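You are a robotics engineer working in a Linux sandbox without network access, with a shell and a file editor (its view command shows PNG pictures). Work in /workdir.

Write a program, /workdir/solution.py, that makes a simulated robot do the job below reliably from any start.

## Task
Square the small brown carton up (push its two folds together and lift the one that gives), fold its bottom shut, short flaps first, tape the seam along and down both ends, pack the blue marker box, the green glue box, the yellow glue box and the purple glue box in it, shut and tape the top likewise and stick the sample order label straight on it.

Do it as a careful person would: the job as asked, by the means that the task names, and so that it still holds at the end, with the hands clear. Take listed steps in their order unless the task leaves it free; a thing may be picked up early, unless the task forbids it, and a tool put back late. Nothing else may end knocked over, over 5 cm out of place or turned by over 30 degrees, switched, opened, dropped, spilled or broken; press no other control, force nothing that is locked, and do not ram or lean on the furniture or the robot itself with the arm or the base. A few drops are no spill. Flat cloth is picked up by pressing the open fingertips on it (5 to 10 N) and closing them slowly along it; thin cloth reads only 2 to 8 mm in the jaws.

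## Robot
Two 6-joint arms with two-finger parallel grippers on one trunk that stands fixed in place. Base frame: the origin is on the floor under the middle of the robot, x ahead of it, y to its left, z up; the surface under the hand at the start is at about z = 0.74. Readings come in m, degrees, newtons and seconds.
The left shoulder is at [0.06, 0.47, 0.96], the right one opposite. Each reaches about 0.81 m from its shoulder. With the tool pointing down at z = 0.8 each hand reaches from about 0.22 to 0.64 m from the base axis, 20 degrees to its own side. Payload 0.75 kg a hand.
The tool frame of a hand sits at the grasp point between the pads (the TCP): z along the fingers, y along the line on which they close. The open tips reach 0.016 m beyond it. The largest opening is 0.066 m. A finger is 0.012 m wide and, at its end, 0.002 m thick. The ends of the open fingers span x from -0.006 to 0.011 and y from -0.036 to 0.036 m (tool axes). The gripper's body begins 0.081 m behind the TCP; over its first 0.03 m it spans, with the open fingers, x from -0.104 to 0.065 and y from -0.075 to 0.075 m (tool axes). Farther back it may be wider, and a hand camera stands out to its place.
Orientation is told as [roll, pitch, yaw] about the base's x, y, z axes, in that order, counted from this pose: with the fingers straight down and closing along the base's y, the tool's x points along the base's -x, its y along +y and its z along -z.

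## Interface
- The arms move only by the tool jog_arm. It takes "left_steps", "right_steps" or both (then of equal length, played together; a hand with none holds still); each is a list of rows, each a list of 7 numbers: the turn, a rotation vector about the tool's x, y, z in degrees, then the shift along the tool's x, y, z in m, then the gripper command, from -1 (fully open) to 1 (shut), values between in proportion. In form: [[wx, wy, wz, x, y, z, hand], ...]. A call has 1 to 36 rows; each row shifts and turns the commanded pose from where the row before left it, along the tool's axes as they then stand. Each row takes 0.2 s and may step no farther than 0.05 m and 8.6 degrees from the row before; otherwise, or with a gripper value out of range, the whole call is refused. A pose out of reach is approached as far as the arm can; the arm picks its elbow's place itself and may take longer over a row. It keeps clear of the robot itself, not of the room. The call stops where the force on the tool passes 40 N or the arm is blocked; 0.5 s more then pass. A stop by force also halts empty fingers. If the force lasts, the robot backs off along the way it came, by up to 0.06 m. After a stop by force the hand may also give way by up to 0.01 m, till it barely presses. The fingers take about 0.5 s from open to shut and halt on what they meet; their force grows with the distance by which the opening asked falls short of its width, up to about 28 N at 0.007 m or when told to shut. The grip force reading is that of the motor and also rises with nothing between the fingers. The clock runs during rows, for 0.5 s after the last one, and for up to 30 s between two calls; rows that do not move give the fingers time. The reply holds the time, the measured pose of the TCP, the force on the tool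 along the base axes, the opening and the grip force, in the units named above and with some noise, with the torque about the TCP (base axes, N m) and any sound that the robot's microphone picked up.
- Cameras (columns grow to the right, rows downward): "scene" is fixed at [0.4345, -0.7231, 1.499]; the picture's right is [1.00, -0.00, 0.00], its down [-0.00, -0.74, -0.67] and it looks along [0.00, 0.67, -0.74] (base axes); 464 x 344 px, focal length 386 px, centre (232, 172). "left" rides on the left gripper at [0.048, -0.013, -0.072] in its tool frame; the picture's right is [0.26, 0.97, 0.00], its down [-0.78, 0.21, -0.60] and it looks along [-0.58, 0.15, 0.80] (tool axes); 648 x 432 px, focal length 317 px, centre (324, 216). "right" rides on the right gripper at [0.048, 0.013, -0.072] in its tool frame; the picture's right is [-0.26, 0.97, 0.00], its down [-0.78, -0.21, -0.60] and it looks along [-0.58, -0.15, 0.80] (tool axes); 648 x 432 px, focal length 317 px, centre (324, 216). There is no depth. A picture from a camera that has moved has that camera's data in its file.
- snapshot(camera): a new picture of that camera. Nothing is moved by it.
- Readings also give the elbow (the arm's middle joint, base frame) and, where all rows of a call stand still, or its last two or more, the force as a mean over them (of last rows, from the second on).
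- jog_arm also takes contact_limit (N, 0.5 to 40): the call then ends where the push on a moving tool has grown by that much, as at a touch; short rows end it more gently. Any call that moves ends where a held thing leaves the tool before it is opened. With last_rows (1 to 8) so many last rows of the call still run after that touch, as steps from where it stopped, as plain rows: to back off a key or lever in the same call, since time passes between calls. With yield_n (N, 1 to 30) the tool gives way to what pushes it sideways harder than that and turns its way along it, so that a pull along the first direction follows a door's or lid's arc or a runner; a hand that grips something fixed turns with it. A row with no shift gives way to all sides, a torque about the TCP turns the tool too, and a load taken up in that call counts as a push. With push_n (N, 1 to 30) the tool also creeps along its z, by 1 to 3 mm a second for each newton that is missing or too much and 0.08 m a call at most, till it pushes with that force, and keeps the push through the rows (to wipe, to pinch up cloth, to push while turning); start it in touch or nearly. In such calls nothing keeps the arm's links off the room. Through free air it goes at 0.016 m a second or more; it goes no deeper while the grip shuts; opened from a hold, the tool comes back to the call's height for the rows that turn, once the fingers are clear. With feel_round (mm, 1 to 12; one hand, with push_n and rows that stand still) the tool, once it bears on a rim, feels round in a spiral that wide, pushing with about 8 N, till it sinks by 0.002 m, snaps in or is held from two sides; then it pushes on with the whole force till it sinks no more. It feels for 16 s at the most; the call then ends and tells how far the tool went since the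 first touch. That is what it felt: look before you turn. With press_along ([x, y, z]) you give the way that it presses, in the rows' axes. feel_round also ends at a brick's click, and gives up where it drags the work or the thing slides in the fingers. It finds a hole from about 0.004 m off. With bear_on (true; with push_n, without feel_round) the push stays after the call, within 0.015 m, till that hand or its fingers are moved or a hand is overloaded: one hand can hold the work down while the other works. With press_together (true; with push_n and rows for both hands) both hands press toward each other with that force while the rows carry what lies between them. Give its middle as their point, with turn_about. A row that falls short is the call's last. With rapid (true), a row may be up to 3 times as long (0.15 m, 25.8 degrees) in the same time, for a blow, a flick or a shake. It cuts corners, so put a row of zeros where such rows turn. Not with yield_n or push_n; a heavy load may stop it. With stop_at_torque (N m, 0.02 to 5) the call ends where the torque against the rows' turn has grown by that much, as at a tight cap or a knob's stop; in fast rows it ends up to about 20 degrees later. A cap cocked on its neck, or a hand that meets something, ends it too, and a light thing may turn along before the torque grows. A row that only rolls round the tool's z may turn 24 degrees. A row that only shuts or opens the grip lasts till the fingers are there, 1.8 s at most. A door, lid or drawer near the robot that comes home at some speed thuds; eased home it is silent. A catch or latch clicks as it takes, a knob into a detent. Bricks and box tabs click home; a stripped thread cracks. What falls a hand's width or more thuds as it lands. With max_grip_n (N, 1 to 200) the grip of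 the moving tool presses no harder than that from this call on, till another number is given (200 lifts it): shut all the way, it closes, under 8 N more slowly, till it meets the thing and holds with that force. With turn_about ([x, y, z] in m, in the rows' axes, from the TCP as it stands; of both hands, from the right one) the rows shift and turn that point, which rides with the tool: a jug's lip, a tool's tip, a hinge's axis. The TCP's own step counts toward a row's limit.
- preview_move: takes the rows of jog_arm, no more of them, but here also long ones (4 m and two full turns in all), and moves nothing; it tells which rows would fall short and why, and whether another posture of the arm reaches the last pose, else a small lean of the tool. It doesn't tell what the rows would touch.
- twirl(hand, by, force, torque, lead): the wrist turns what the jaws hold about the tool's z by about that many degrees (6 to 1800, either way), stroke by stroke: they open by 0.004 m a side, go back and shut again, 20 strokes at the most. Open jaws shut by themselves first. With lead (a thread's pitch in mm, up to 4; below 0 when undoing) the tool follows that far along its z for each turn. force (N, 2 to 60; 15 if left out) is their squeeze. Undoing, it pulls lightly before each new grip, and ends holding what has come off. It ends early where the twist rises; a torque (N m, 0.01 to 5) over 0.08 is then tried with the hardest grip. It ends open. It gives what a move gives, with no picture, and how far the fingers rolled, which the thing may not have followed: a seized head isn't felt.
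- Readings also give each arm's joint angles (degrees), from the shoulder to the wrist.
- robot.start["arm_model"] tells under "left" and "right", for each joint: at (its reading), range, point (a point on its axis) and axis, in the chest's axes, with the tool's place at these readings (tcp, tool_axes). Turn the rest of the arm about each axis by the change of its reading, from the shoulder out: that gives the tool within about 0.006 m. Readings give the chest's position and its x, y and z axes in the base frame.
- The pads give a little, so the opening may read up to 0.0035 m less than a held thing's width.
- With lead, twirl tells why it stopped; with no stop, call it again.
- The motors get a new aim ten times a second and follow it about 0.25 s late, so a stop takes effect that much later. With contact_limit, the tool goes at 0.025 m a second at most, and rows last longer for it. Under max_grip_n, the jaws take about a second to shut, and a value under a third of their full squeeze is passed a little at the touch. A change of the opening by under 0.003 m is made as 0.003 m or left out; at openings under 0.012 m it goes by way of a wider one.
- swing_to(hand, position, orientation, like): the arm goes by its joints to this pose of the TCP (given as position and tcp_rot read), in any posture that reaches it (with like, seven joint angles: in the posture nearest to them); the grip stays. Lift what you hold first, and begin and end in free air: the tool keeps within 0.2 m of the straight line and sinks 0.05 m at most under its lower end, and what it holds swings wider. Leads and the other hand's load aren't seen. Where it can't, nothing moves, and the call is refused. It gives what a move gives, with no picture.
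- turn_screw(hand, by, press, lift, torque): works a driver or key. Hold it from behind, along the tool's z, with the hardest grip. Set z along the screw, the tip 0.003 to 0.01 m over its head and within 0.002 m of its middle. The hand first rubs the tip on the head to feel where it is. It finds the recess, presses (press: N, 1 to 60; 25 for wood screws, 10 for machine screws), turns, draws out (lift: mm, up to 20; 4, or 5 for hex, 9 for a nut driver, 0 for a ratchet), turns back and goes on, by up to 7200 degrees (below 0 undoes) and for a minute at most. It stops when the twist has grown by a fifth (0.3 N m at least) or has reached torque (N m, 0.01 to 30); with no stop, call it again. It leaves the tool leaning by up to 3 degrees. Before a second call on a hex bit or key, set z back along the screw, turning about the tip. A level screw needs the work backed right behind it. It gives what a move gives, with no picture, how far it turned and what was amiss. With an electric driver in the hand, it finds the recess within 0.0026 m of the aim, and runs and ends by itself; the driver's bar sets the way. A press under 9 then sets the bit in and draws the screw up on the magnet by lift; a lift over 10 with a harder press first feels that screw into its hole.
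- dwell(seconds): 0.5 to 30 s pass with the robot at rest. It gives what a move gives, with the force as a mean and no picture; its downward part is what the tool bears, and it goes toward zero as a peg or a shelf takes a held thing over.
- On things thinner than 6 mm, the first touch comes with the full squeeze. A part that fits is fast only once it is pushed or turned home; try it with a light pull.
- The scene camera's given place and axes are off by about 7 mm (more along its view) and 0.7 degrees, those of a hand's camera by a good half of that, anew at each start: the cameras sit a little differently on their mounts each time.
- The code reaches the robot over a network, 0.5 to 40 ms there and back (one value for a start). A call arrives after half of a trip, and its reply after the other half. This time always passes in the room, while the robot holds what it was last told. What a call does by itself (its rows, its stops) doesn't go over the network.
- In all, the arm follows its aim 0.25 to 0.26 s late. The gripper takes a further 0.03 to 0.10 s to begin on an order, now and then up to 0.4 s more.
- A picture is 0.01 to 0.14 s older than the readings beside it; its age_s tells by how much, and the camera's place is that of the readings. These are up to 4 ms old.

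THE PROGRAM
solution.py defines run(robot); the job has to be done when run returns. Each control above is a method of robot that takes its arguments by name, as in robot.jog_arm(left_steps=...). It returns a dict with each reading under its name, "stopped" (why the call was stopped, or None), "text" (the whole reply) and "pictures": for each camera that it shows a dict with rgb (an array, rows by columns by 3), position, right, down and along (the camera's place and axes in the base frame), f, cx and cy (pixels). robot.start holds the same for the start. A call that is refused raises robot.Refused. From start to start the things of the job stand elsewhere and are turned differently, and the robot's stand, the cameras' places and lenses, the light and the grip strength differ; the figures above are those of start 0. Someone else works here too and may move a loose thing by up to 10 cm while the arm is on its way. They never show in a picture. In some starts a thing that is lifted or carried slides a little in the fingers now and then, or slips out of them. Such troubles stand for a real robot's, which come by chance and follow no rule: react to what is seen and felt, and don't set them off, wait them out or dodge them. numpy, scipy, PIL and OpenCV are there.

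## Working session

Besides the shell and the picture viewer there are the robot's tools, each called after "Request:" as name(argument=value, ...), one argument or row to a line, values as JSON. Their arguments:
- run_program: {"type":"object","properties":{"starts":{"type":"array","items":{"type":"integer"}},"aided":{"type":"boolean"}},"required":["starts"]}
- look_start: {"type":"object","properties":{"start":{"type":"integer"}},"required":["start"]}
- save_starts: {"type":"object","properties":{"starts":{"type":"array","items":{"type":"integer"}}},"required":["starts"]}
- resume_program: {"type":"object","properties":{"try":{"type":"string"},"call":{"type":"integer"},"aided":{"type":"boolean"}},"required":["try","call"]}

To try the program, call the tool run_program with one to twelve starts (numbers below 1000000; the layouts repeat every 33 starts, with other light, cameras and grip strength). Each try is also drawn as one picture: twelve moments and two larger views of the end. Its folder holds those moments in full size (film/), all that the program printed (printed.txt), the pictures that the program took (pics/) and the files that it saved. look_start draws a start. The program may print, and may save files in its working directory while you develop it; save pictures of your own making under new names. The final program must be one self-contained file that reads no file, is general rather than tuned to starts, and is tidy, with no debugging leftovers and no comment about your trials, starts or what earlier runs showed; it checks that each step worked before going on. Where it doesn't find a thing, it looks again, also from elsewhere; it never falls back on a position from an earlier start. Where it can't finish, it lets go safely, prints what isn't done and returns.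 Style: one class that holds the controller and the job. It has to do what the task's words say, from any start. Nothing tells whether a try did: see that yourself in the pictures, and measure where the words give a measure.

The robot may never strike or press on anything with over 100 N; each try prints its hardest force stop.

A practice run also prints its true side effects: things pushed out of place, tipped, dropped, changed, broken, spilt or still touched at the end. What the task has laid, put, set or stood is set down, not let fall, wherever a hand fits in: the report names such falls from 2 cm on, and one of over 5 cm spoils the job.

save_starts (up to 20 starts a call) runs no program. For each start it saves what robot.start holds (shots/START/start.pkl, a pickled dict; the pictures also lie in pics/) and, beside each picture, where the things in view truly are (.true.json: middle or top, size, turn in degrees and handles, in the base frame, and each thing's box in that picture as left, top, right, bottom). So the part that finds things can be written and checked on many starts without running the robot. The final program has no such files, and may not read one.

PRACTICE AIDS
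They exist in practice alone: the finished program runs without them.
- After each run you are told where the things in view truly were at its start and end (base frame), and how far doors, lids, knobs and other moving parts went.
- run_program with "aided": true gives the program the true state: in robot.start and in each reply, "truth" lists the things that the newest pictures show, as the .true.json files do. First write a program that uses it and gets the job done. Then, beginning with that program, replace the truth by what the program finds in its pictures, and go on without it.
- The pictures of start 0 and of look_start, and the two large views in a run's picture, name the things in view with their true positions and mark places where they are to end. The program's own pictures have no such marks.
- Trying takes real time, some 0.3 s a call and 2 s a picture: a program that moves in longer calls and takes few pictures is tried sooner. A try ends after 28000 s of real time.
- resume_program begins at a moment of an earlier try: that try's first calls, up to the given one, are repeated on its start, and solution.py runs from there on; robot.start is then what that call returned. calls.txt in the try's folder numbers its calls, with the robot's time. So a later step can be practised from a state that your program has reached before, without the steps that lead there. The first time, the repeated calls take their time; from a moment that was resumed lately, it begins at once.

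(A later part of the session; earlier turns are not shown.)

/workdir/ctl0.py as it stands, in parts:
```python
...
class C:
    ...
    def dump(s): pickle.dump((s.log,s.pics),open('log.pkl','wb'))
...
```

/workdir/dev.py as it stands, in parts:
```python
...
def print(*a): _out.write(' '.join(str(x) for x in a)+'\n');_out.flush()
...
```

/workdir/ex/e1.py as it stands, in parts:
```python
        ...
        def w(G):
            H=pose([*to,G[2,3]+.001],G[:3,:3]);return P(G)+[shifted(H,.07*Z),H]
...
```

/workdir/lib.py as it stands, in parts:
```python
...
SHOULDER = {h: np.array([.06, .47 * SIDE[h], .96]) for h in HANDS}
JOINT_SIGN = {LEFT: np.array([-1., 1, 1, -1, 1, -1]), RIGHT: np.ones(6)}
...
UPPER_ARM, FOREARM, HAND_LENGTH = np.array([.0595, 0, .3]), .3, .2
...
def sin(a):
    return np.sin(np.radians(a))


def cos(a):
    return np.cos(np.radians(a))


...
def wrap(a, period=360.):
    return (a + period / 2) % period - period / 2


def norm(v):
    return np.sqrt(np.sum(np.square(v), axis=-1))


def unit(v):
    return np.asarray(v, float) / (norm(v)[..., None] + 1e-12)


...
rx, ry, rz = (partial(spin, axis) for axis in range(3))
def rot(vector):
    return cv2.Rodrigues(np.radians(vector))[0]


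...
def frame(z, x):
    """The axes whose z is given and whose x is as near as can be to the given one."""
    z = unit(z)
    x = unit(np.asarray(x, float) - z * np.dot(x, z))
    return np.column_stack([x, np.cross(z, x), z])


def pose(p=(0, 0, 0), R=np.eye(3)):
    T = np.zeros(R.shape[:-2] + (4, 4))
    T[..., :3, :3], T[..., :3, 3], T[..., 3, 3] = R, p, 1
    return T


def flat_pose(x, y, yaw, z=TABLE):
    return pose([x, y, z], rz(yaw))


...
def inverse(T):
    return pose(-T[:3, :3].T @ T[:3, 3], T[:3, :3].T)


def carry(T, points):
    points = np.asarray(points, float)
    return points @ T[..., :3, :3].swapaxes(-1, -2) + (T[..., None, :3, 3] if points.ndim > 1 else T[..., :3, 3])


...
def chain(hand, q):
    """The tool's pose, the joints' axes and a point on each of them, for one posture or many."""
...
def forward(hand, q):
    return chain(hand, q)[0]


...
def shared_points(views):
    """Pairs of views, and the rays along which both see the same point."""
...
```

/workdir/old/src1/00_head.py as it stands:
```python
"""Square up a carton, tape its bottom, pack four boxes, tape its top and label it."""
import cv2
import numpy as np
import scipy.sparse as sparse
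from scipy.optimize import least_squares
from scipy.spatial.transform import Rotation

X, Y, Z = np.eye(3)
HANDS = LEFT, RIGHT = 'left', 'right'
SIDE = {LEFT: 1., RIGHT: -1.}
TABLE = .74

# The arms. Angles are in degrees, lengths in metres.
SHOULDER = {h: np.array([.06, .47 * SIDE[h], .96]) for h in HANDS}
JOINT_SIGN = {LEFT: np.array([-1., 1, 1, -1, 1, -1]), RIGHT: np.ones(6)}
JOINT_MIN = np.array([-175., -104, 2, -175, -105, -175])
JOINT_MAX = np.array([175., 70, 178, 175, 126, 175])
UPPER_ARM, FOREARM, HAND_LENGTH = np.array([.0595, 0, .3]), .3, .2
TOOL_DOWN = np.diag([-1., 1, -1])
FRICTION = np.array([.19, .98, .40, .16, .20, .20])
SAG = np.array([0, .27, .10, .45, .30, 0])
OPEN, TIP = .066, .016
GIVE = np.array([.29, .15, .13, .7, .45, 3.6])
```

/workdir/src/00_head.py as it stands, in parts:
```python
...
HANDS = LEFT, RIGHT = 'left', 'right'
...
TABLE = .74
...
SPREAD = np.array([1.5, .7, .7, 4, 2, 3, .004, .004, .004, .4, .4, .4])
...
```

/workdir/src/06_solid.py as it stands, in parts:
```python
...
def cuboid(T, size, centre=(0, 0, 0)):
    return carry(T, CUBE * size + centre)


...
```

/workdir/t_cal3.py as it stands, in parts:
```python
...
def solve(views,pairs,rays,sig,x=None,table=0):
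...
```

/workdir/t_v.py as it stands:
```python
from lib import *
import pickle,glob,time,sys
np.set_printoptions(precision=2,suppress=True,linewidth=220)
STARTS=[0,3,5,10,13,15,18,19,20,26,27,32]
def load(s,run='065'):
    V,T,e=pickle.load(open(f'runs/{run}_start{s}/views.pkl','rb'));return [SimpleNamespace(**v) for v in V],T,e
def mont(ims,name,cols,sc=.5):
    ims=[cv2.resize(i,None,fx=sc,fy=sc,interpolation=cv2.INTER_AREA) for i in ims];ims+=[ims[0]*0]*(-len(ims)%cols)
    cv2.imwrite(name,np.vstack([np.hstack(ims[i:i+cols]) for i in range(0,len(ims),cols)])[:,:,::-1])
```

View /workdir/v/a.png

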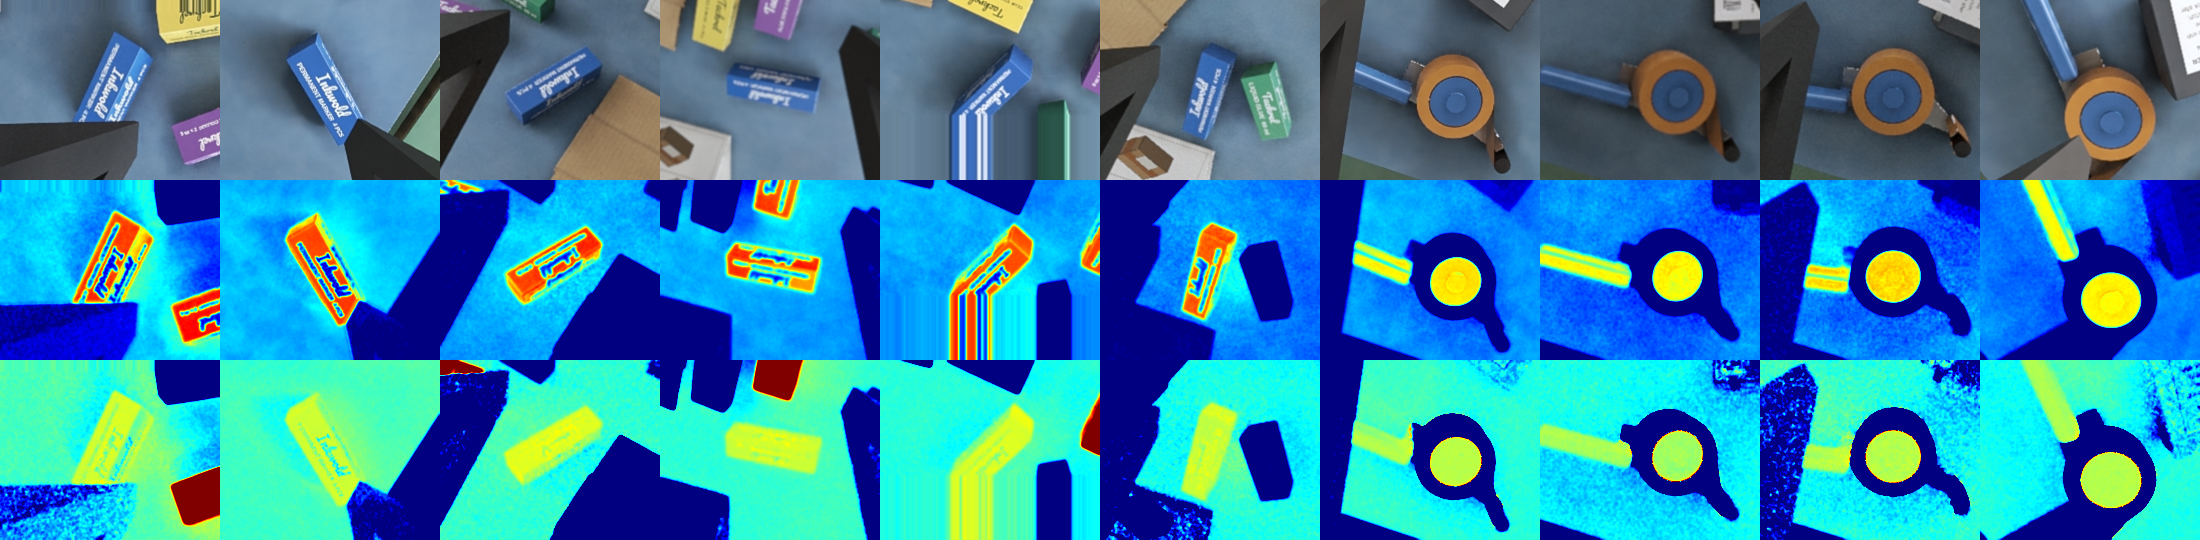

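```bash
cd /workdir && cat >> src/00_head.py <<'E'

# The things. The carton's length, width and height are those between its creases.
LENGTH, WIDTH, HEIGHT, BOARD = .24, .17, .101, .0035
LONG_FLAP, SHORT_FLAP = .087, .079
BOXES = {'yellow': (.11, .053, .028), 'purple': (.11, .053, .028), 'green': (.102, .042, .042), 'blue': (.14, .04, .04)}
LABEL, FEEDER_TOP = (.114, .076, .0005), .815
ROLLER = np.array([.1415, -.0505, 0])

# Colours: least and most hue, and least saturation.
COLOURS = {'brown': (15, 44, .2), 'orange': (12, 42, .42), 'yellow': (43, 70, .22), 'green': (120, 180, .17),
           'purple': (250, 330, .14), 'blue': (200, 240, .35), 'table': (180, 225, .13)}
E
cat >> src/06_solid.py <<'E'


def disc(T, radius, thickness, centre):
    return [cuboid(T @ pose(centre, rz(a)), (2 * radius, 2 * radius * np.tan(np.pi / 16), thickness))
            for a in np.arange(0, 180, 22.5)]


# ---- The shapes of the things: for each colour, the corners of some cuboids. Their figures begin with x, y and yaw.


def box_shape(colour, size, figures):
    return {colour: [cuboid(flat_pose(*figures), size, size[2] / 2 * Z)]}


def label_shape(figures):
    return {'white': [cuboid(flat_pose(*figures, FEEDER_TOP), LABEL)]}


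def leaflet_shape(figures):
    return {'white': [cuboid(flat_pose(*figures) @ pose(.1325 * Z, ry(35)), (.004, .42, .32))]}


def gun_pose(figures):
    return flat_pose(*figures, TABLE + .029)


def gun_parts(T):
    return {'orange': disc(T, .0545, .048, (.039, .0075, 0)),
            'blue': [cuboid(T, (.118, .024, .03), (-.094, -.017, 0))] + disc(T, .037, .001, (.039, .0075, .025))}


def carton_pose(stance, figures):
    """The middle of the carton's tube, with x along its length and z toward the end that is to be shut."""
    x, y, yaw, shear = figures[:4]
    if stance == 'lying':
        return flat_pose(x, y, yaw, TABLE + BOARD + WIDTH / 2 * sin(shear) + .003 * cos(shear) ** 2) @ pose(R=rx(90))
    return flat_pose(x, y, yaw, TABLE + HEIGHT / 2 + (LONG_FLAP if stance == 'upended' else BOARD / 2))


def carton_shape(stance, figures):
    """After the angle between its walls come those of the flaps at -y, +x, +y and -x, counted inward."""
    T, side = carton_pose(stance, figures), WIDTH * rz(figures[3]) @ X
    corners, parts = [a * LENGTH * X + b * side for a, b in ((-.5, -.5), (.5, -.5), (.5, .5), (-.5, .5))], []
    for k, angle in enumerate(figures[4:]):
        a, b = corners[k], corners[(k + 1) % 4]
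        wall = T @ pose((a + b) / 2, frame(Z, b - a))
        flap, hinge = (SHORT_FLAP, HEIGHT / 2 - BOARD) if k % 2 else (LONG_FLAP, HEIGHT / 2)
        below = 0 if stance == 'upright' else flap + hinge - HEIGHT / 2
        parts += [cuboid(wall, (norm(b - a) + BOARD, BOARD, HEIGHT + below), (0, -BOARD / 2, -below / 2)),
                  cuboid(wall @ pose((0, -BOARD / 2, hinge), rx(-angle)), (norm(b - a) - BOARD, BOARD, flap), flap / 2 * Z)]
    return {'brown': parts}
E
cat > src/08_vision.py <<'E'


# ---- Finding shapes in pictures


def white_balance(views):
    pixels = np.vstack([view.rgb[::4, ::4].reshape(-1, 3) for view in views]).astype(float)
    pale = pixels[(pixels.min(1) > 130) & (pixels.max(1) < 245) & (pixels.min(1) > .8 * pixels.max(1))]
    return np.median(pale / pale.mean(1, keepdims=True), axis=0) if len(pale) > 100 else np.ones(3)


def odds(view, colour):
    """A map that is 1 where the picture has the colour, -1 where it has another and 0 where it is grey."""
    def over(value, least, width):
        return np.clip((value - least) / width + .5, 0, 1)

    if colour not in view.odds:
        rgb = cv2.GaussianBlur((view.rgb / 255 / view.white).astype(np.float32), (0, 0), .6)
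        hue, saturation, value = cv2.split(cv2.cvtColor(rgb, cv2.COLOR_RGB2HSV))
        saturation = saturation * value / (value + .03)
        if colour == 'white':
            view.odds[colour] = 2 * over(-saturation, -.14, .06) * over(value, .55, .2) - 1
        else:
            low, high, least = COLOURS[colour]
            has = over(hue, low, 5) * over(-hue, -high, 5) * over(saturation, least, .1)
            if colour == 'blue':
                has = has * over(saturation * (hue - 180) / 60, .245, .06)
            known = np.maximum(over(saturation, .14, .06), over(value, .65, .1) * (colour == 'brown'))
            view.odds[colour] = has - (1 - has) * known
    return view.odds[colour]


def project(view, points):
    """Column, row and depth."""
    p = carry(inverse(view.pose), points)
    depth = np.maximum(p[..., 2:], .015)
    return np.concatenate([p[..., :2] / depth * view.f + view.centre, depth], -1)


def sample(image, pixels):
    return cv2.remap(image, pixels[..., :2].astype(np.float32), None, cv2.INTER_LINEAR)


def overhead(views, colour, z):
    """The odds of a colour on a level plane, as the views that look down on it have them."""
    points = np.dstack([GRID, np.full(GRID.shape[:2], z)])
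    total, weight = 0., .3
    for view in views:
        seen = sample(odds(view, colour), project(view, points)) * np.clip(unit(view.pose[:3, 3] - points)[..., 2], 0, 1) ** 3
        total, weight = total + seen, weight + np.abs(seen)
    return total / weight


def search(views, shape, figures, yaws, allowed):
    """The most likely figures of a shape that may be anywhere on the allowed part of the grid."""
    def score(yaw):
        total = 0
        for colour, parts in shape(np.r_[0, 0, yaw, figures[3:]]).items():
            size = int(np.abs(np.array(parts)[..., :2]).max() / CELL) + 5
            inside = np.zeros((2 * size + 1,) * 2, np.uint8)
            for corners in [np.vstack(parts)] if colour == 'brown' else parts:
                cv2.fillConvexPoly(inside, cv2.convexHull(np.int32(corners[:, 1::-1] / CELL + size + .5)), 1)
            rim = cv2.dilate(inside, np.ones((7, 7))) - inside
            total = total + cv2.filter2D(maps[colour], -1, inside / inside.sum() - rim / rim.sum())
        return np.where(allowed, total, -9)

    maps = {colour: overhead(views, colour, np.mean(parts, axis=(0, 1))[2]) for colour, parts in shape(figures).items()}
    scores = np.array([score(yaw) for yaw in yaws])
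    k, i, j = np.unravel_index(scores.argmax(), scores.shape)
    return np.r_[GRID[i, j], yaws[k], figures[3:]]


def outline(pixels, size):
    """Points on the outline of projected cuboids, as weights on their corners, and its outward normals there."""
    flat, mask, pieces = pixels.reshape(-1, 3)[:, :2], np.zeros(size, np.uint8), []
    for k, corners in enumerate(np.clip(pixels[..., :2], -3e4, 3e4)):
        a = cv2.convexHull(corners.astype(np.float32), returnPoints=False).ravel()
        cv2.fillConvexPoly(mask, np.int32(corners[a] * 16), 255, shift=4)
        pieces.append(np.c_[a, np.roll(a, -1)] + 8 * k)
    a, b = np.vstack(pieces).T
    counts = np.minimum(norm(flat[b] - flat[a]) / 5 + .7, 200).astype(int)
    share = (np.arange(counts.sum()) - np.repeat(np.cumsum(counts) - counts, counts) + .5) / np.repeat(counts, counts)
    a, b = np.repeat(a, counts), np.repeat(b, counts)
    weights = np.eye(len(flat))[a] * (1 - share[:, None]) + np.eye(len(flat))[b] * share[:, None]
    points, normals = weights @ flat, unit(flat[b] - flat[a])[:, ::-1] * [1, -1]
    keep = ((points > 3) & (points < np.array(size[::-1]) - 4)).all(1)
    keep[keep] = mask[tuple(np.int32(points[keep] + 2 * normals[keep] + .5).T[::-1])] == 0
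    return weights[keep], normals[keep]


def fit(views, shape, figures, spread, reach=.03):
    """Figures under which a shape's outline lies on the edges of its colours, the share of it that does, and how much."""
    prior, figures, steps = figures, np.array(figures, float), np.arange(-13, 14)
    for reach in np.r_[np.geomspace(reach, .005, 7), .005, .005]:
        shapes = [shape(figures + e) for e in np.vstack([0 * figures, np.diag(spread) / 100])]
        H, g = np.eye(len(figures)), (prior - figures) / spread
        right = wrong = 0
        for view, colour in product(views, shapes[0]):
            pixels = project(view, np.array([s[colour] for s in shapes]))
            weights, normals = outline(pixels[0], view.rgb.shape[:2])
            if not len(weights):
                continue
            pixels = weights @ pixels.reshape(len(shapes), -1, 3)
            points, scale = pixels[0, :, :2], 1 / (weights @ (view.f / project(view, np.vstack(shapes[0][colour]))[:, 2]))
            pitch = np.maximum(1, reach / scale / 10)
            profile = sample(odds(view, colour), points[:, None] + (pitch[:, None] * steps)[..., None] * normals[:, None])
            windows = np.lib.stride_tricks.sliding_window_view(profile, 7, axis=1)
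            inner, outer = windows[..., :3].mean(-1), -windows[..., 4:].mean(-1)
            best = np.arange(len(points)), (np.minimum(np.minimum(inner, outer), .8) - .02 * np.abs(steps[3:-3])).argmax(1)
            miss = (steps[3:-3][best[1]] + windows[best][:, 2:5].sum(1) / 2) * pitch * scale
            edge, noise = np.minimum(inner, outer)[best] > .4, .0007 + scale
            weight = edge / (noise ** 2 + reach ** 2 / 16 + miss ** 2) / 6
            J = np.sum((pixels[1:, :, :2] - points) * normals, -1) * scale * 100
            H, g = H + J * weight @ J.T, g + J @ (weight * miss)
            on = edge & (np.abs(miss) < .001 + 1.5 * noise)
            right, wrong = right + on.sum(), wrong + np.sum(~on & ((inner[:, 8] < -.5) | (outer[:, 12] < -.5)))
        figures = figures + np.linalg.solve(H, g) * spread
    return SimpleNamespace(figures=figures, share=right / (right + wrong + 1), count=right,
                           doubt=np.sqrt(np.diag(np.linalg.inv(H))) * spread)
E
cat >> src/00_head.py <<'E'
CELL = .005
GRID = np.stack(np.meshgrid(np.arange(.1, 1.05, CELL), np.arange(-.75, .75, CELL), indexing='ij'), -1)
E
python3 mk.py lib; cat >> t_v.py <<'E'
def prep(V):
    for h in HANDS:
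        W=[v for v in V if v.hand==h];w=white_balance(W)
        for v in W: v.white=w;v.odds={}
    return V
def draw(v,S,bg=None):
    im=v.rgb.copy() if bg is None else np.dstack([(odds(v,bg)*100+128).astype(np.uint8)]*3)
    for c,parts in S.items():
        px=project(v,np.array(parts));w,n=outline(px,im.shape[:2])
        for p in (w@px.reshape(-1,3))[:,:2]: cv2.circle(im,tuple(np.int32(p*16)),12,(255,0,0),-1,cv2.LINE_AA,4)
    return im
def truth(T,n):
    if n=='carton':
        t=T['small brown carton'];return np.r_[(np.array(t['centre'])+rz(t['yaw'])@X*.085)[:2],t['yaw']]
    if n=='leaflet' and n not in T: return np.full(3,np.nan)
    t=[T[k] for k in T if {'label':'order label','gun':'tape gun','blue':'blue marker'}.get(n,n) in k][0]
    return np.r_[t['centre'][:2],t['yaw']+(90 if n in('label','leaflet') else 0)]
E
cat > t_f.py <<'E'
from t_v import *
S={n:(partial(box_shape,n,BOXES[n]),np.zeros(3),range(-90,90,10)) for n in BOXES}
S.update(label=(label_shape,np.zeros(3),range(-90,90,10)),gun=(lambda f:gun_parts(gun_pose(f)),np.zeros(3),range(-90,90,10)),leaflet=(leaflet_shape,np.zeros(3),range(-30,31,10)),carton=(partial(carton_shape,'lying'),np.r_[0,0,0,2,0,0,0,0.],range(-170,0,10)))
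if __name__=='__main__':
  for s in [int(a) for a in sys.argv[1:]] or STARTS:
    V,T,e=load(s);prep(V);t0=time.time();o=f'{s:2d} '
    m=overhead(V,'table',TABLE)>.2;xs=GRID[:,0,0][m[:,30:260].mean(1)>.2];ys=GRID[0,:,1][m[(GRID[:,0,0]>xs[0])&(GRID[:,0,0]<.7)].mean(0)>.25];o+='%.3f %.2f %.2f %.2f'%(xs[0],xs[-1],ys[0],ys[-1])
    allowed=(GRID[...,0]>xs[0])&(GRID[...,1]>ys[0])&(GRID[...,1]<ys[-1])
    for n,(shape,f,yaws) in S.items():
        f=search(V,shape,f,yaws,allowed&((GRID[...,0]<.8) if n!='leaflet' else GRID[...,0]>.6));r=fit(V,shape,f,np.r_[.05,.05,20,[.01]*(len(f)-3)],.08 if n=='leaflet' else .03);d=r.figures[:3]-truth(T,n)
        o+=f'|{n[:2]} {d[0]*1e3:4.1f} {d[1]*1e3:4.1f} {wrap(d[2],180):4.1f} {r.share:.2f}' if np.isfinite(d[0]) else f'|{r.figures} {r.share:.2f}'
    print(o,'%.0fs'%(time.time()-t0))
E
python3 t_f.py
```

```text
 0 0.120 1.05 -0.73 0.53|ye  0.5  4.4  0.4 0.81|pu -0.6  4.8  0.7 1.00|gr -0.4  3.6  0.3 0.91|bl  1.2  5.0  0.7 0.90|la  4.0  4.1  0.5 0.78|gu  2.4  4.4  0.4 0.79|le -100.8 -49.0  6.1 0.08|ca  0.5  1.7  0.6 0.97 4s
 3 0.130 1.05 -0.73 0.52|ye  4.8 -0.5 -0.2 0.93|pu  5.9  0.6  0.2 0.96|gr  2.6  0.3  0.7 0.98|bl  5.0 -0.5  1.2 0.80|la  0.9  1.2 -0.5 0.68|gu  0.4  2.7  0.2 0.77|le -123.7 69.2 -1.9 0.08|ca  1.6 -1.3 -0.4 0.92 4s
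 5 0.185 0.99 -0.63 0.62|ye  0.4  3.2  0.8 0.69|pu -1.8  1.9  1.0 0.91|gr  2.2  4.7 -0.1 0.99|bl -212.8 -914.6 -79.8 0.41|la  4.8  3.4  0.9 0.87|gu  6.3  4.0  1.7 0.72|le -141.8 63.5 -9.7 0.04|ca  1.5  1.9  0.2 0.92 4s
10 0.230 1.05 -0.74 0.52|ye -1.0  0.4  0.2 0.77|pu -0.4  0.3  0.6 0.99|gr -1.0  0.8 -0.0 0.95|bl -189.2 -822.0 -24.2 0.37|la -0.8 -1.1 -0.8 0.72|gu -1.4 -1.7 -0.4 0.77|[ 0.69 -0.09  9.59] 0.04|ca -0.8 -0.9 -0.6 0.98 4s
13 0.290 1.05 -0.64 0.62|ye 15.2 -0.0 -0.8 0.75|pu 15.8 -0.9  1.2 0.98|gr 15.9 -1.0  0.1 0.98|bl 12.8 -1.8  0.2 0.79|la  8.2 -3.9 -0.3 0.63|gu  5.6 -4.0  0.7 0.69|[ 0.78 -0.   13.3 ] 0.09|ca  9.5 -3.2 -0.7 0.98 4s
15 0.280 1.05 -0.68 0.57|ye  1.5 -2.5  0.3 0.79|pu  1.3 -3.0 -0.2 1.00|gr  1.0 -3.6 -0.0 1.00|bl -165.4 -700.8 22.8 0.53|la -4.2 -2.7 -0.2 0.70|gu -4.7 -0.2 -1.4 0.77|[0.71 0.05 4.03] 0.05|ca -0.9 -2.6 -0.3 0.95 4s
18 0.240 1.05 -0.75 0.47|ye  9.4  2.3 -0.3 0.80|pu  8.6  1.9  0.1 0.98|gr  8.8  2.8  0.5 0.89|bl -5.7 -756.4  3.6 0.45|la  8.2 -1.2 -0.2 0.76|gu  6.7 -1.3  0.1 0.86|[ 0.7   0.03 12.5 ] 0.03|ca  8.1 -0.7 -0.1 0.98 4s
19 0.330 1.05 -0.63 0.62|ye -1.5  1.7  1.4 0.74|pu -3.3  0.4  0.5 0.87|gr -5.3  0.7 -0.7 0.91|bl -59.4 -810.6 54.3 0.31|la -8.3  4.0 -0.2 0.62|gu -4.9  7.4  1.1 0.56|[ 0.85  0.13 23.52] 0.12|ca -2.8  2.6  0.5 0.73 4s
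20 0.185 1.02 -0.58 0.67|ye -3.6  0.7  1.3 0.83|pu -2.8  0.3  0.2 0.95|gr -2.4  2.4  0.0 0.96|bl -1.5  1.7  0.6 0.79|la  0.3  2.2  0.6 0.86|gu -0.2  3.4  1.2 0.64|le -46.9 -51.1 31.0 0.07|ca -1.0 -0.1  0.4 0.94 4s
26 0.335 1.05 -0.73 0.52|ye -0.8  2.3 -0.2 0.82|pu -0.8  2.6  0.6 1.00|gr -0.0  3.0  0.6 0.88|bl -226.1 -781.0 24.6 0.33|la  1.3 -0.1 -0.4 0.75|gu  1.2 -0.0  0.5 0.85|[ 0.79  0.06 -3.95] 0.03|ca -0.6 -0.5 -0.1 0.98 4s
27 0.135 1.05 -0.74 0.51|ye  5.7 -6.2 -0.6 0.74|pu  5.3 -3.0 -0.5 0.99|gr  5.2 -6.8 -0.9 0.99|bl  7.5 -4.9 -0.7 0.81|la -1.4 -7.1 -0.5 0.71|gu -4.2 -4.7  0.2 0.82|[  0.65   0.07 -14.53] 0.05|ca  1.8 -5.5 -0.5 0.99 4s
32 0.235 1.05 -0.64 0.62|ye  6.3 -0.8  0.4 0.75|pu  8.0 -0.5  0.1 0.90|gr  8.4 -1.9 -0.0 0.89|bl -160.0 -809.7 19.7 0.25|la  4.9 -3.2 -1.1 0.88|gu  1.3 -2.5 -0.4 0.80|le -97.7 27.0  1.2 0.06|ca  5.6 -2.4 -0.2 0.99 4s
```

```bash
cd /workdir && cat > t_c4.py <<'E'
from t_v import *
from t_f import S
import os
def torque(h,q):
    T,axes,o=chain(h,q);w=o[3]+.08*T[:3,2]
    return np.sum(axes*np.cross(w-o,-9.81*Z),1)
def data(s):
    V,T,e=load(s);prep(V);f=f'/tmp/m{s}.pkl'
    if not os.path.exists(f): pickle.dump(shared_points(V),open(f,'wb'))
    return (V,T,e,*pickle.load(open(f,'rb')))
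def solve(V,e,pairs,rays,extra,sig,sel=None):
    n=12+len(sig);sg=np.r_[SPREAD,sig];H=np.array([v.hand for v in V]);Q=np.array([v.q for v in V]);M=np.array([v.mount for v in V]);G=np.array([torque(v.hand,v.q) for v in V]);D=np.sign(Q-np.roll(Q,2,0))
    def cams(x):
        T=np.zeros((len(V),4,4))
        for h,p in zip(HANDS,x.reshape(2,-1)*sg):
            k=H==h;T[k]=forward(h,Q[k]+p[:6]+extra(p[12:],G[k],D[k],Q[k]))@M[k]@pose(p[6:9],rot(p[9:12]))
        return T
    def misses(x,z=False):
        T=cams(x)[pairs];o=T[...,:3,3];d=np.einsum('nkij,nkj->nki',T[...,:3,:3],rays);b=o[:,1]-o[:,0];nn=np.cross(unit(b)[:,None],d)
        m=317*np.sum(nn[:,0]*d[:,1],1)/norm(nn.reshape(-1,6))
        if not z: return m
        c=np.cross(d[:,0],d[:,1]);return m,o[:,0]+d[:,0]*(np.sum(np.cross(b,d[:,1])*c,1)/np.sum(c*c,1))[:,None]
    x=np.concatenate([np.r_[e[h],np.zeros(len(sig))]/sg for h in HANDS])
    for scale in [3,2,1]+[.5]*6:
        m=misses(x);w=1/np.hypot(scale,m)
        if sel: w=w*sel(misses(x,True)[1])
        J=np.array([misses(x+1e-3*e)-misses(x-1e-3*e) for e in np.eye(2*n)]).T*500*w[:,None]
        x=x-np.linalg.solve(J.T@J+np.eye(2*n),J.T@(m*w)+x)
    for v,T in zip(V,cams(x)): v.pose=T
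    return x.reshape(2,-1)*sg,*misses(x,True)
def errs(V,T):
    o=''
    for n in('purple','green','gun','carton'):
        shape,f,_=S[n];t=truth(T,n);f=np.r_[t,f[3:],0]
        r=fit(V,lambda f:{c:np.array(p)+f[-1]*Z for c,p in shape(f[:-1]).items()},f,np.r_[.05,.05,20,[.01]*(len(f)-4),.05],.02);o+=' %s(%.0f %.0f %.0f)'%(n[:2],*(r.figures-f)[[0,1,-1]]*1e3)
    return o
if __name__=='__main__':
  for s in (13,18,27,19):
    V,T,e,pairs,rays=data(s);cross=np.array([V[a].hand!=V[b].hand for a,b in pairs])
    for name,ex,sig,sel in(('base',lambda p,G,D,Q:0,[],None),('near',lambda p,G,D,Q:0,[],lambda P:norm(P-[.5,0,.8])<.6),('grav',lambda p,G,D,Q:G*p,[.5]*6,None),('sgn',lambda p,G,D,Q:np.sign(G.round(3))*p,[.5]*6,None),('dir',lambda p,G,D,Q:D*p,[.5]*6,None),('gain',lambda p,G,D,Q:Q*p/100,[1]*6,None)):
        x,m,P=solve(V,e,pairs,rays,ex,sig,sel);near=norm(P-[.5,0,.8])<.6
        print(s,name,len(m),cross.sum(),near.sum(),'cost %.0f med %.2f far %.2f'%(np.log1p((m/.5)**2).sum(),np.median(abs(m[near])),np.median(abs(m[~near]))),errs(V,T),x[:,12:].ravel())
E
python3 t_c4.py
```

```text
13 base 5504 2098 5079 cost 3552 med 0.26 far 0.37  pu(15 -2 3) gr(13 -2 4) gu(3 -2 7) ca(9 -3 2) []
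13 near 5504 2098 5079 cost 3565 med 0.26 far 0.43  pu(14 -1 3) gr(13 -2 4) gu(3 -2 6) ca(9 -3 2) []
13 grav 5504 2098 5082 cost 2999 med 0.20 far 0.28  pu(13 -2 3) gr(12 -3 4) gu(2 -2 6) ca(8 -4 2) [ 0.   -0.01 -0.21 -0.18 -0.06  0.    0.    0.04  0.11  0.29  0.25  0.  ]
13 sgn 5504 2098 5079 cost 3431 med 0.25 far 0.41  pu(14 -2 3) gr(13 -3 4) gu(3 -2 6) ca(9 -4 2) [ 0.    0.05 -0.27 -0.06  0.    0.    0.   -0.22 -0.01  0.12 -0.03  0.  ]
13 dir 5504 2098 5080 cost 3236 med 0.22 far 0.24  pu(14 -3 3) gr(12 -3 4) gu(2 -2 6) ca(8 -4 2) [-0.05  0.01 -0.02 -0.03 -0.01  0.02  0.07  0.02 -0.01  0.03  0.02 -0.01]
13 gain 5504 2098 5082 cost 3096 med 0.22 far 0.34  pu(13 -2 4) gr(11 -2 5) gu(3 -2 6) ca(8 -3 2) [ 0.14  0.7   0.56  0.12  0.31  0.12 -0.09 -0.14 -0.14 -0.1   0.1  -0.06]
18 base 3518 959 3248 cost 2182 med 0.22 far 0.26  pu(8 2 2) gr(8 3 2) gu(7 -2 -2) ca(8 -1 -1) []
18 near 3518 959 3249 cost 2187 med 0.22 far 0.29  pu(8 2 2) gr(8 3 2) gu(8 -2 -2) ca(8 -1 -1) []
18 grav 3518 959 3248 cost 2083 med 0.21 far 0.22  pu(7 2 4) gr(7 3 4) gu(8 0 2) ca(8 0 0) [ 0.   -0.   -0.18  0.07  0.03  0.    0.   -0.02 -0.08 -0.16 -0.11  0.  ]
18 sgn 3518 959 3248 cost 2140 med 0.22 far 0.22  pu(8 2 2) gr(8 3 2) gu(7 -2 -1) ca(8 -1 -1) [ 0.    0.08 -0.17  0.06  0.02  0.    0.    0.01 -0.14 -0.02 -0.02  0.  ]
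18 dir 3518 959 3245 cost 2047 med 0.20 far 0.28  pu(7 2 3) gr(7 3 3) gu(7 -1 0) ca(7 -0 -0) [ 0.01  0.02 -0.02 -0.08  0.01 -0.03 -0.01 -0.04 -0.02 -0.05 -0.03 -0.01]
18 gain 3518 959 3248 cost 2048 med 0.20 far 0.22  pu(8 2 2) gr(7 3 2) gu(9 -0 -2) ca(8 0 -1) [ 0.08  0.33  0.06 -0.27 -0.25 -0.03 -0.01  0.02  0.08  0.01 -0.12 -0.01]
27 base 4620 1470 4255 cost 2932 med 0.26 far 0.31  pu(5 -3 1) gr(5 -7 -0) gu(-4 -7 -3) ca(2 -6 -2) []
27 near 4620 1470 4255 cost 2943 med 0.26 far 0.33  pu(5 -3 1) gr(5 -7 -0) gu(-4 -7 -3) ca(2 -6 -2) []
27 grav 4620 1470 4253 cost 2555 med 0.21 far 0.20  pu(6 -4 -0) gr(6 -8 -2) gu(-5 -8 -5) ca(2 -7 -4) [ 0.   -0.05  0.08 -0.07 -0.21  0.    0.    0.06  0.11  0.27  0.17  0.  ]
27 sgn 4620 1470 4254 cost 2862 med 0.26 far 0.31  pu(5 -3 1) gr(5 -7 -0) gu(-4 -8 -3) ca(2 -6 -3) [ 0.    0.04 -0.02 -0.04 -0.01  0.    0.    0.14 -0.04  0.08 -0.01  0.  ]
27 dir 4620 1470 4255 cost 2585 med 0.21 far 0.19  pu(6 -3 0) gr(6 -7 -0) gu(-4 -7 -3) ca(2 -6 -2) [-0.04 -0.    0.04 -0.02 -0.03 -0.03  0.01  0.03 -0.01  0.04  0.02 -0.02]
27 gain 4620 1470 4253 cost 2640 med 0.22 far 0.27  pu(5 -4 1) gr(5 -8 -1) gu(-6 -8 -3) ca(1 -7 -3) [ 0.1  -0.26 -0.07  0.14  0.01 -0.01  0.09  0.11 -0.06 -0.13  0.23 -0.03]
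19 base 4127 858 3760 cost 2211 med 0.22 far 0.26  pu(-2 -0 -5) gr(-3 0 -7) gu(2 3 -10) ca(0 1 -10) []
19 near 4127 858 3759 cost 2219 med 0.21 far 0.28  pu(-2 -0 -5) gr(-3 0 -7) gu(2 3 -10) ca(0 0 -10) []
19 grav 4127 858 3762 cost 1953 med 0.18 far 0.22  pu(-2 -2 -4) gr(-3 -1 -6) gu(1 1 -8) ca(-1 -1 -8) [ 0.   -0.02 -0.13 -0.2  -0.27  0.    0.    0.01  0.01  0.22  0.07  0.  ]
19 sgn 4127 858 3762 cost 2124 med 0.21 far 0.27  pu(-2 -1 -5) gr(-3 -0 -7) gu(2 2 -11) ca(-0 0 -10) [ 0.    0.2   0.03 -0.02 -0.03  0.    0.    0.09  0.04  0.14  0.01  0.  ]
19 dir 4127 858 3761 cost 2037 med 0.19 far 0.22  pu(-2 -1 -5) gr(-3 -1 -7) gu(2 2 -9) ca(0 -0 -10) [-0.03  0.01  0.01 -0.03 -0.03 -0.    0.03  0.05  0.02  0.05  0.01 -0.01]
19 gain 4127 858 3762 cost 2042 med 0.19 far 0.25  pu(-2 -2 -6) gr(-3 -1 -8) gu(0 1 -11) ca(-1 -1 -10) [ 0.08  0.38  0.25  0.06 -0.01 -0.09  0.27  0.19  0.02 -0.18  0.13 -0.09]
```

```bash
cd /workdir && cat > t_c5.py <<'E'
from t_c4 import *
import lib
GROUPS=dict(grav=[.3]*4,back=[.1]*6,base=[.005]*3,tilt=[.5]*2,link=[.003]*2,twist=[.3]*4,f=[.005],k1=[.01])
def cam(h,q,M,p,G,D):
    g=lambda n,k:p.get(n,np.zeros(k))
    q=q+p['e'][:6]+G*np.r_[0,g('grav',4),0]+D*g('back',6);q=(q*JOINT_SIGN[h]).T;tw=g('twist',4)
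    B=rot(np.r_[g('tilt',2),0]);up=B@rz(q[0])@rx(tw[0])@ry(q[1]);fo=up@rz(tw[1])@ry(q[2]);R=fo@rx(tw[2])@rz(q[3])@ry(q[4])@rx(tw[3])@rz(q[5]);l=g('link',2)
    P=SHOULDER[h]+g('base',3)+up@(UPPER_ARM+l[0]*Z)+fo[...,2]*(.3+l[1])+R[...,2]*.2
    return pose(P,R)@M@pose(p['e'][6:9],rot(p['e'][9:]))
def solve(V,e,pairs,rays,groups):
    gs=dict(e=SPREAD,**{g:GROUPS[g] for g in groups});sg=np.concatenate(list(gs.values()));n=len(sg);cut=np.cumsum([len(v) for v in gs.values()])[:-1]
    H=np.array([v.hand for v in V]);Q=np.array([v.q for v in V]);M=np.array([v.mount for v in V]);G=np.array([torque(v.hand,v.q) for v in V]);D=np.sign(Q-np.roll(Q,2,0))
    par=lambda x:[dict(zip(gs,np.split(p,cut))) for p in x.reshape(2,-1)*sg]
    def cams(x):
        T=np.zeros((len(V),4,4))
        for h,p in zip(HANDS,par(x)): k=H==h;T[k]=cam(h,Q[k],M[k],p,G[k],D[k])
        return T
    def misses(x):
        T=cams(x)[pairs];o=T[...,:3,3];r=rays/rays[...,2:];P=par(x)
        if 'f' in gs or 'k1' in gs:
            f,k1=(np.array([p.get(n,[0])[0] for p in P])[(H[pairs]==RIGHT)*1][...,None] for n in('f','k1'));r[...,:2]*=1+f+k1*norm(r[...,:2])[...,None]**2
        d=np.einsum('nkij,nkj->nki',T[...,:3,:3],unit(r));b=o[:,1]-o[:,0];nn=np.cross(unit(b)[:,None],d)
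        return 317*np.sum(nn[:,0]*d[:,1],1)/norm(nn.reshape(-1,6))
    x=np.concatenate([np.r_[e[h],np.zeros(n-12)]/sg for h in HANDS])
    for scale in [3,2,1]+[.5]*5:
        m=misses(x);w=1/np.hypot(scale,m)
        J=np.array([misses(x+1e-3*e)-misses(x-1e-3*e) for e in np.eye(2*n)]).T*500*w[:,None]
        x=x-np.linalg.solve(J.T@J+np.eye(2*n),J.T@(m*w)+x)
    for v,T in zip(V,cams(x)): v.pose=T
    return par(x),misses(x)
if __name__=='__main__':
  for s in (13,19):
    V,T,e,pairs,rays=data(s)
    for gs in [[g] for g in GROUPS if g not in('grav','back')]+[['grav','back'],list(GROUPS)]:
        P,m=solve(V,e,pairs,rays,gs)
        print(s,gs if len(gs)<3 else 'all','cost %.0f'%np.log1p((m/.5)**2).sum(),errs(V,T),*[f"{g}{np.r_[P[0][g],P[1][g]]*(1e3 if GROUPS[g][0]<.05 else 1)}" for g in gs])
  for s in (13,19):
    r=pickle.load(open(f'shots/{s}/start.pkl','rb'));print(r['chest position'],r['chest axes'],r['arm_model']['left'] if s==13 else '')
E
python3 t_c5.py
```

```text
13 ['base'] cost 3108  pu(13 0 4) gr(12 0 4) gu(4 -1 5) ca(9 -3 1) base[-1.77  0.73  4.65  1.77 -0.73 -4.65]
13 ['tilt'] cost 3042  pu(15 -2 4) gr(14 -3 4) gu(3 -3 4) ca(9 -4 1) tilt[ 0.05 -0.36 -0.04  0.36]
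13 ['link'] cost 3363  pu(17 -4 1) gr(16 -5 2) gu(1 -4 6) ca(9 -7 1) link[ 1.96  1.26 -3.68 -0.29]
13 ['twist'] cost 3243  pu(15 -2 3) gr(14 -3 3) gu(2 -2 5) ca(9 -4 2) twist[ 0.1   0.09  0.12  0.03 -0.08  0.15 -0.06  0.09]
13 ['f'] cost 3512  pu(13 -2 4) gr(12 -3 4) gu(3 -2 6) ca(9 -3 3) f[ 6.43 -4.59]
13 ['k1'] cost 3532  pu(15 -2 3) gr(13 -2 4) gu(3 -2 7) ca(9 -3 3) k1[-2.84  2.02]
13 ['grav', 'back'] cost 2867  pu(13 -3 4) gr(12 -3 5) gu(2 -2 7) ca(8 -4 2) grav[ 0.02 -0.23 -0.29 -0.23  0.03  0.1   0.26  0.28] back[ 0.01  0.06  0.04  0.04  0.05  0.03 -0.   -0.04 -0.03 -0.01 -0.01 -0.01]
13 all cost 2653  pu(13 1 5) gr(13 1 5) gu(4 -1 4) ca(9 -2 2) grav[ 0.03 -0.13  0.02  0.13  0.   -0.03 -0.06  0.06] back[ 0.04 -0.   -0.   -0.05  0.02 -0.01  0.02 -0.03 -0.02  0.   -0.   -0.  ] base[-1.74 -0.7  -0.54  1.74  0.7   0.54] tilt[ 0.08 -0.44  0.01  0.44] link[0.25 0.65 0.29 0.02] twist[0.13 0.02 0.27 0.11 0.05 0.   0.01 0.06] f[-3.02 -0.56] k1[-3.34  0.77]
19 ['base'] cost 2034  pu(-2 -3 -2) gr(-3 -3 -5) gu(1 2 -9) ca(1 -2 -8) base[ 0.4  -1.99  4.02 -0.4   1.99 -4.02]
19 ['tilt'] cost 1997  pu(-2 -3 -3) gr(-3 -2 -6) gu(1 1 -7) ca(-0 -1 -7) tilt[-0.25 -0.24  0.04  0.24]
19 ['link'] cost 2076  pu(2 -3 -7) gr(1 -1 -10) gu(3 -2 -12) ca(2 -3 -11) link[ 3.15  3.88 -3.7   1.83]
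19 ['twist'] cost 2050  pu(-2 -1 -5) gr(-3 -0 -7) gu(2 2 -10) ca(-0 0 -10) twist[-0.08  0.11 -0.02  0.03 -0.    0.13 -0.08  0.04]
19 ['f'] cost 2208  pu(-2 0 -5) gr(-3 1 -7) gu(2 3 -10) ca(-0 1 -10) f[-2.06 -2.65]
19 ['k1'] cost 2205  pu(-2 -0 -5) gr(-3 0 -8) gu(2 3 -10) ca(0 1 -10) k1[-1.88  1.72]
19 ['grav', 'back'] cost 1914  pu(-2 -2 -4) gr(-3 -1 -6) gu(1 1 -9) ca(-0 -1 -8) grav[-0.03 -0.09 -0.14 -0.25 -0.04  0.03  0.27  0.1 ] back[-0.01  0.03  0.02 -0.01 -0.02  0.01  0.    0.03 -0.    0.   -0.01 -0.02]
19 all cost 1834  pu(-4 -2 -2) gr(-4 -2 -5) gu(-4 1 -5) ca(-4 -2 -6) grav[-0.   -0.04 -0.08 -0.1   0.04 -0.01  0.1  -0.  ] back[ 0.01  0.01 -0.   -0.02 -0.02 -0.   -0.03 -0.01  0.01  0.01 -0.02 -0.02] base[ 0.18  2.96  0.14 -0.18 -2.96 -0.14] tilt[-0.33 -0.18  0.31  0.18] link[-1.6  -0.72 -1.54 -0.23] twist[ 0.01  0.05  0.04  0.02 -0.07  0.1   0.02 -0.04] f[-1.85 -0.84] k1[-0.49 -0.66]
[-0.0001, 0.0, 0.9599] [[1.0, -0.0002, 0.0], [0.0002, 1.0, 0.0], [0.0, 0.0, 1.0]] {'at': [16.56, -0.25, 0.01, 90.94, -0.04, 89.9, 16.46], 'range': [[-175.0, 175.0], [-104.0, 70.0], [0.0, 0.0], [2.0, 178.0], [-175.0, 175.0], [-105.0, 126.0], [-175.0, 175.0]], 'point': [[0.06, 0.47, -0.048], [0.06, 0.47, 0.0], [0.06, 0.47, 0.0], [0.1158, 0.4534, 0.3003], [0.3075, 0.3964, 0.2979], [0.4034, 0.3679, 0.2967], [0.4024, 0.3683, 0.1919]], 'axis': [[0.0, 0.0, -1.0], [0.285, 0.9585, 0.0], [0.0, 0.0, 0.0], [0.285, 0.9585, 0.0], [-0.9584, 0.285, 0.012], [0.2851, 0.9585, 0.0007], [0.0096, -0.0035, 0.9999]], 'slides': [False, False, False, False, False, False, False], 'tcp': [0.4015, 0.3686, 0.0969], 'tool_axes': [[-1.0, 0.001, 0.0088], [0.0011, 1.0, 0.0035], [-0.0088, 0.0035, -1.0]]}
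[-0.0, -0.0001, 0.9601] [[1.0, -0.0002, 0.0], [0.0002, 1.0, 0.0], [0.0, 0.0, 1.0]] 
```

```bash
cd /workdir && cat > t_c6.py <<'E'
from t_c5 import *
for s in (13,19,18,27):
    V,T,e,pairs,rays=data(s)
    for gs in [['base','tilt']+g for g in([],['grav'],['back'],['link'],['twist'])]+[list(GROUPS)]:
        P,m=solve(V,e,pairs,rays,gs)
        print(s,gs[2:] if len(gs)<4 else 'all','cost %.0f'%np.log1p((m/.5)**2).sum(),errs(V,T),*[f"{g}{np.r_[P[0][g],P[1][g]]*(1e3 if GROUPS[g][0]<.05 else 1)}" for g in (gs[2:] or gs) if len(gs)<4])
E
python3 t_c6.py
```

```text
13 [] cost 3040  pu(13 -1 4) gr(13 -1 4) gu(5 -1 3) ca(9 -2 1) base[-1.84 -0.9  -0.2   1.84  0.9   0.2 ] tilt[ 0.1  -0.38 -0.06  0.38]
13 ['grav'] cost 2878  pu(12 -1 4) gr(11 -1 5) gu(4 -0 4) ca(9 -2 1) grav[-0.   -0.18 -0.06  0.01  0.02  0.02  0.07  0.14]
13 ['back'] cost 2865  pu(13 -1 4) gr(12 -1 4) gu(5 -1 3) ca(9 -2 1) back[-0.01  0.04 -0.01 -0.02  0.02  0.02  0.02 -0.02 -0.02 -0.01 -0.01  0.02]
13 ['link'] cost 3021  pu(13 -1 4) gr(13 -1 4) gu(5 -1 3) ca(9 -2 1) link[-0.55  0.79  0.21 -0.19]
13 ['twist'] cost 2860  pu(13 -1 4) gr(12 -1 5) gu(4 -0 3) ca(9 -2 1) twist[ 0.17  0.01  0.15 -0.03  0.02  0.06  0.03  0.06]
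13 all cost 2653  pu(13 1 5) gr(13 1 5) gu(4 -1 4) ca(9 -2 2)
19 [] cost 1983  pu(-2 -1 -3) gr(-2 -1 -5) gu(-1 0 -6) ca(-2 -2 -7) base[ 0.25  3.83  0.5  -0.25 -3.83 -0.5 ] tilt[-0.32 -0.26  0.24  0.26]
19 ['grav'] cost 1899  pu(-2 -2 -2) gr(-2 -2 -5) gu(-2 -0 -5) ca(-2 -2 -6) grav[-0.01 -0.11 -0.14 -0.23  0.04 -0.01  0.05 -0.05]
19 ['back'] cost 1898  pu(-3 -1 -2) gr(-2 -1 -5) gu(-2 -0 -5) ca(-2 -2 -7) back[-0.02  0.02  0.02 -0.01 -0.02 -0.01 -0.   -0.   -0.01 -0.   -0.01 -0.02]
19 ['link'] cost 1933  pu(-3 -3 -3) gr(-3 -3 -6) gu(-3 0 -6) ca(-3 -3 -7) link[-1.26  0.4  -2.93 -0.93]
19 ['twist'] cost 1920  pu(-2 -1 -3) gr(-2 -0 -5) gu(-1 -0 -6) ca(-2 -1 -7) twist[-0.06  0.09 -0.    0.03  0.02  0.03 -0.03  0.02]
19 all cost 1834  pu(-4 -2 -2) gr(-4 -2 -5) gu(-4 1 -5) ca(-4 -2 -6)
18 [] cost 2140  pu(8 2 2) gr(8 3 2) gu(8 -0 2) ca(9 -0 0) base[-0.54 -0.07  0.58  0.54  0.07 -0.58] tilt[-0.05  0.23 -0.04 -0.23]
18 ['grav'] cost 2067  pu(7 2 3) gr(7 4 4) gu(9 1 3) ca(9 0 1) grav[-0.03 -0.26 -0.05  0.01 -0.02 -0.08 -0.14 -0.09]
18 ['back'] cost 1985  pu(7 1 2) gr(6 3 3) gu(9 -0 2) ca(8 -0 0) back[-0.03  0.01 -0.03 -0.1  -0.02 -0.01 -0.01 -0.03 -0.02 -0.04 -0.02 -0.01]
18 ['link'] cost 2132  pu(7 2 2) gr(7 4 2) gu(9 1 1) ca(9 0 -0) link[-0.91 -0.49  0.3   0.86]
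18 ['twist'] cost 2111  pu(7 2 2) gr(7 3 3) gu(8 0 2) ca(8 -0 0) twist[ 0.03 -0.01 -0.01 -0.04  0.01 -0.03  0.07 -0.02]
18 all cost 1889  pu(6 2 2) gr(5 3 3) gu(9 0 1) ca(8 0 -0)
27 [] cost 2687  pu(5 -4 1) gr(5 -8 -1) gu(-4 -9 -4) ca(2 -7 -4) base[ 0.2   0.04  1.02 -0.2  -0.04 -1.02] tilt[ 0.04 -0.11 -0.2   0.11]
27 ['grav'] cost 2501  pu(6 -4 -1) gr(7 -9 -2) gu(-5 -10 -5) ca(2 -8 -4) grav[-0.07  0.08 -0.04 -0.15  0.03  0.    0.09  0.06]
27 ['back'] cost 2454  pu(5 -4 0) gr(6 -8 -1) gu(-4 -9 -5) ca(2 -7 -4) back[-0.03  0.01  0.05 -0.   -0.02 -0.03 -0.01  0.   -0.02  0.02 -0.01  0.  ]
27 ['link'] cost 2664  pu(5 -5 0) gr(5 -9 -1) gu(-6 -9 -4) ca(1 -8 -4) link[ 0.23  0.7  -1.62 -0.59]
27 ['twist'] cost 2394  pu(6 -3 -0) gr(6 -7 -1) gu(-4 -9 -5) ca(3 -7 -4) twist[-0.15  0.18 -0.12  0.12 -0.01  0.08 -0.11  0.02]
27 all cost 2336  pu(5 -4 0) gr(6 -8 -1) gu(-4 -9 -4) ca(2 -7 -3)
```

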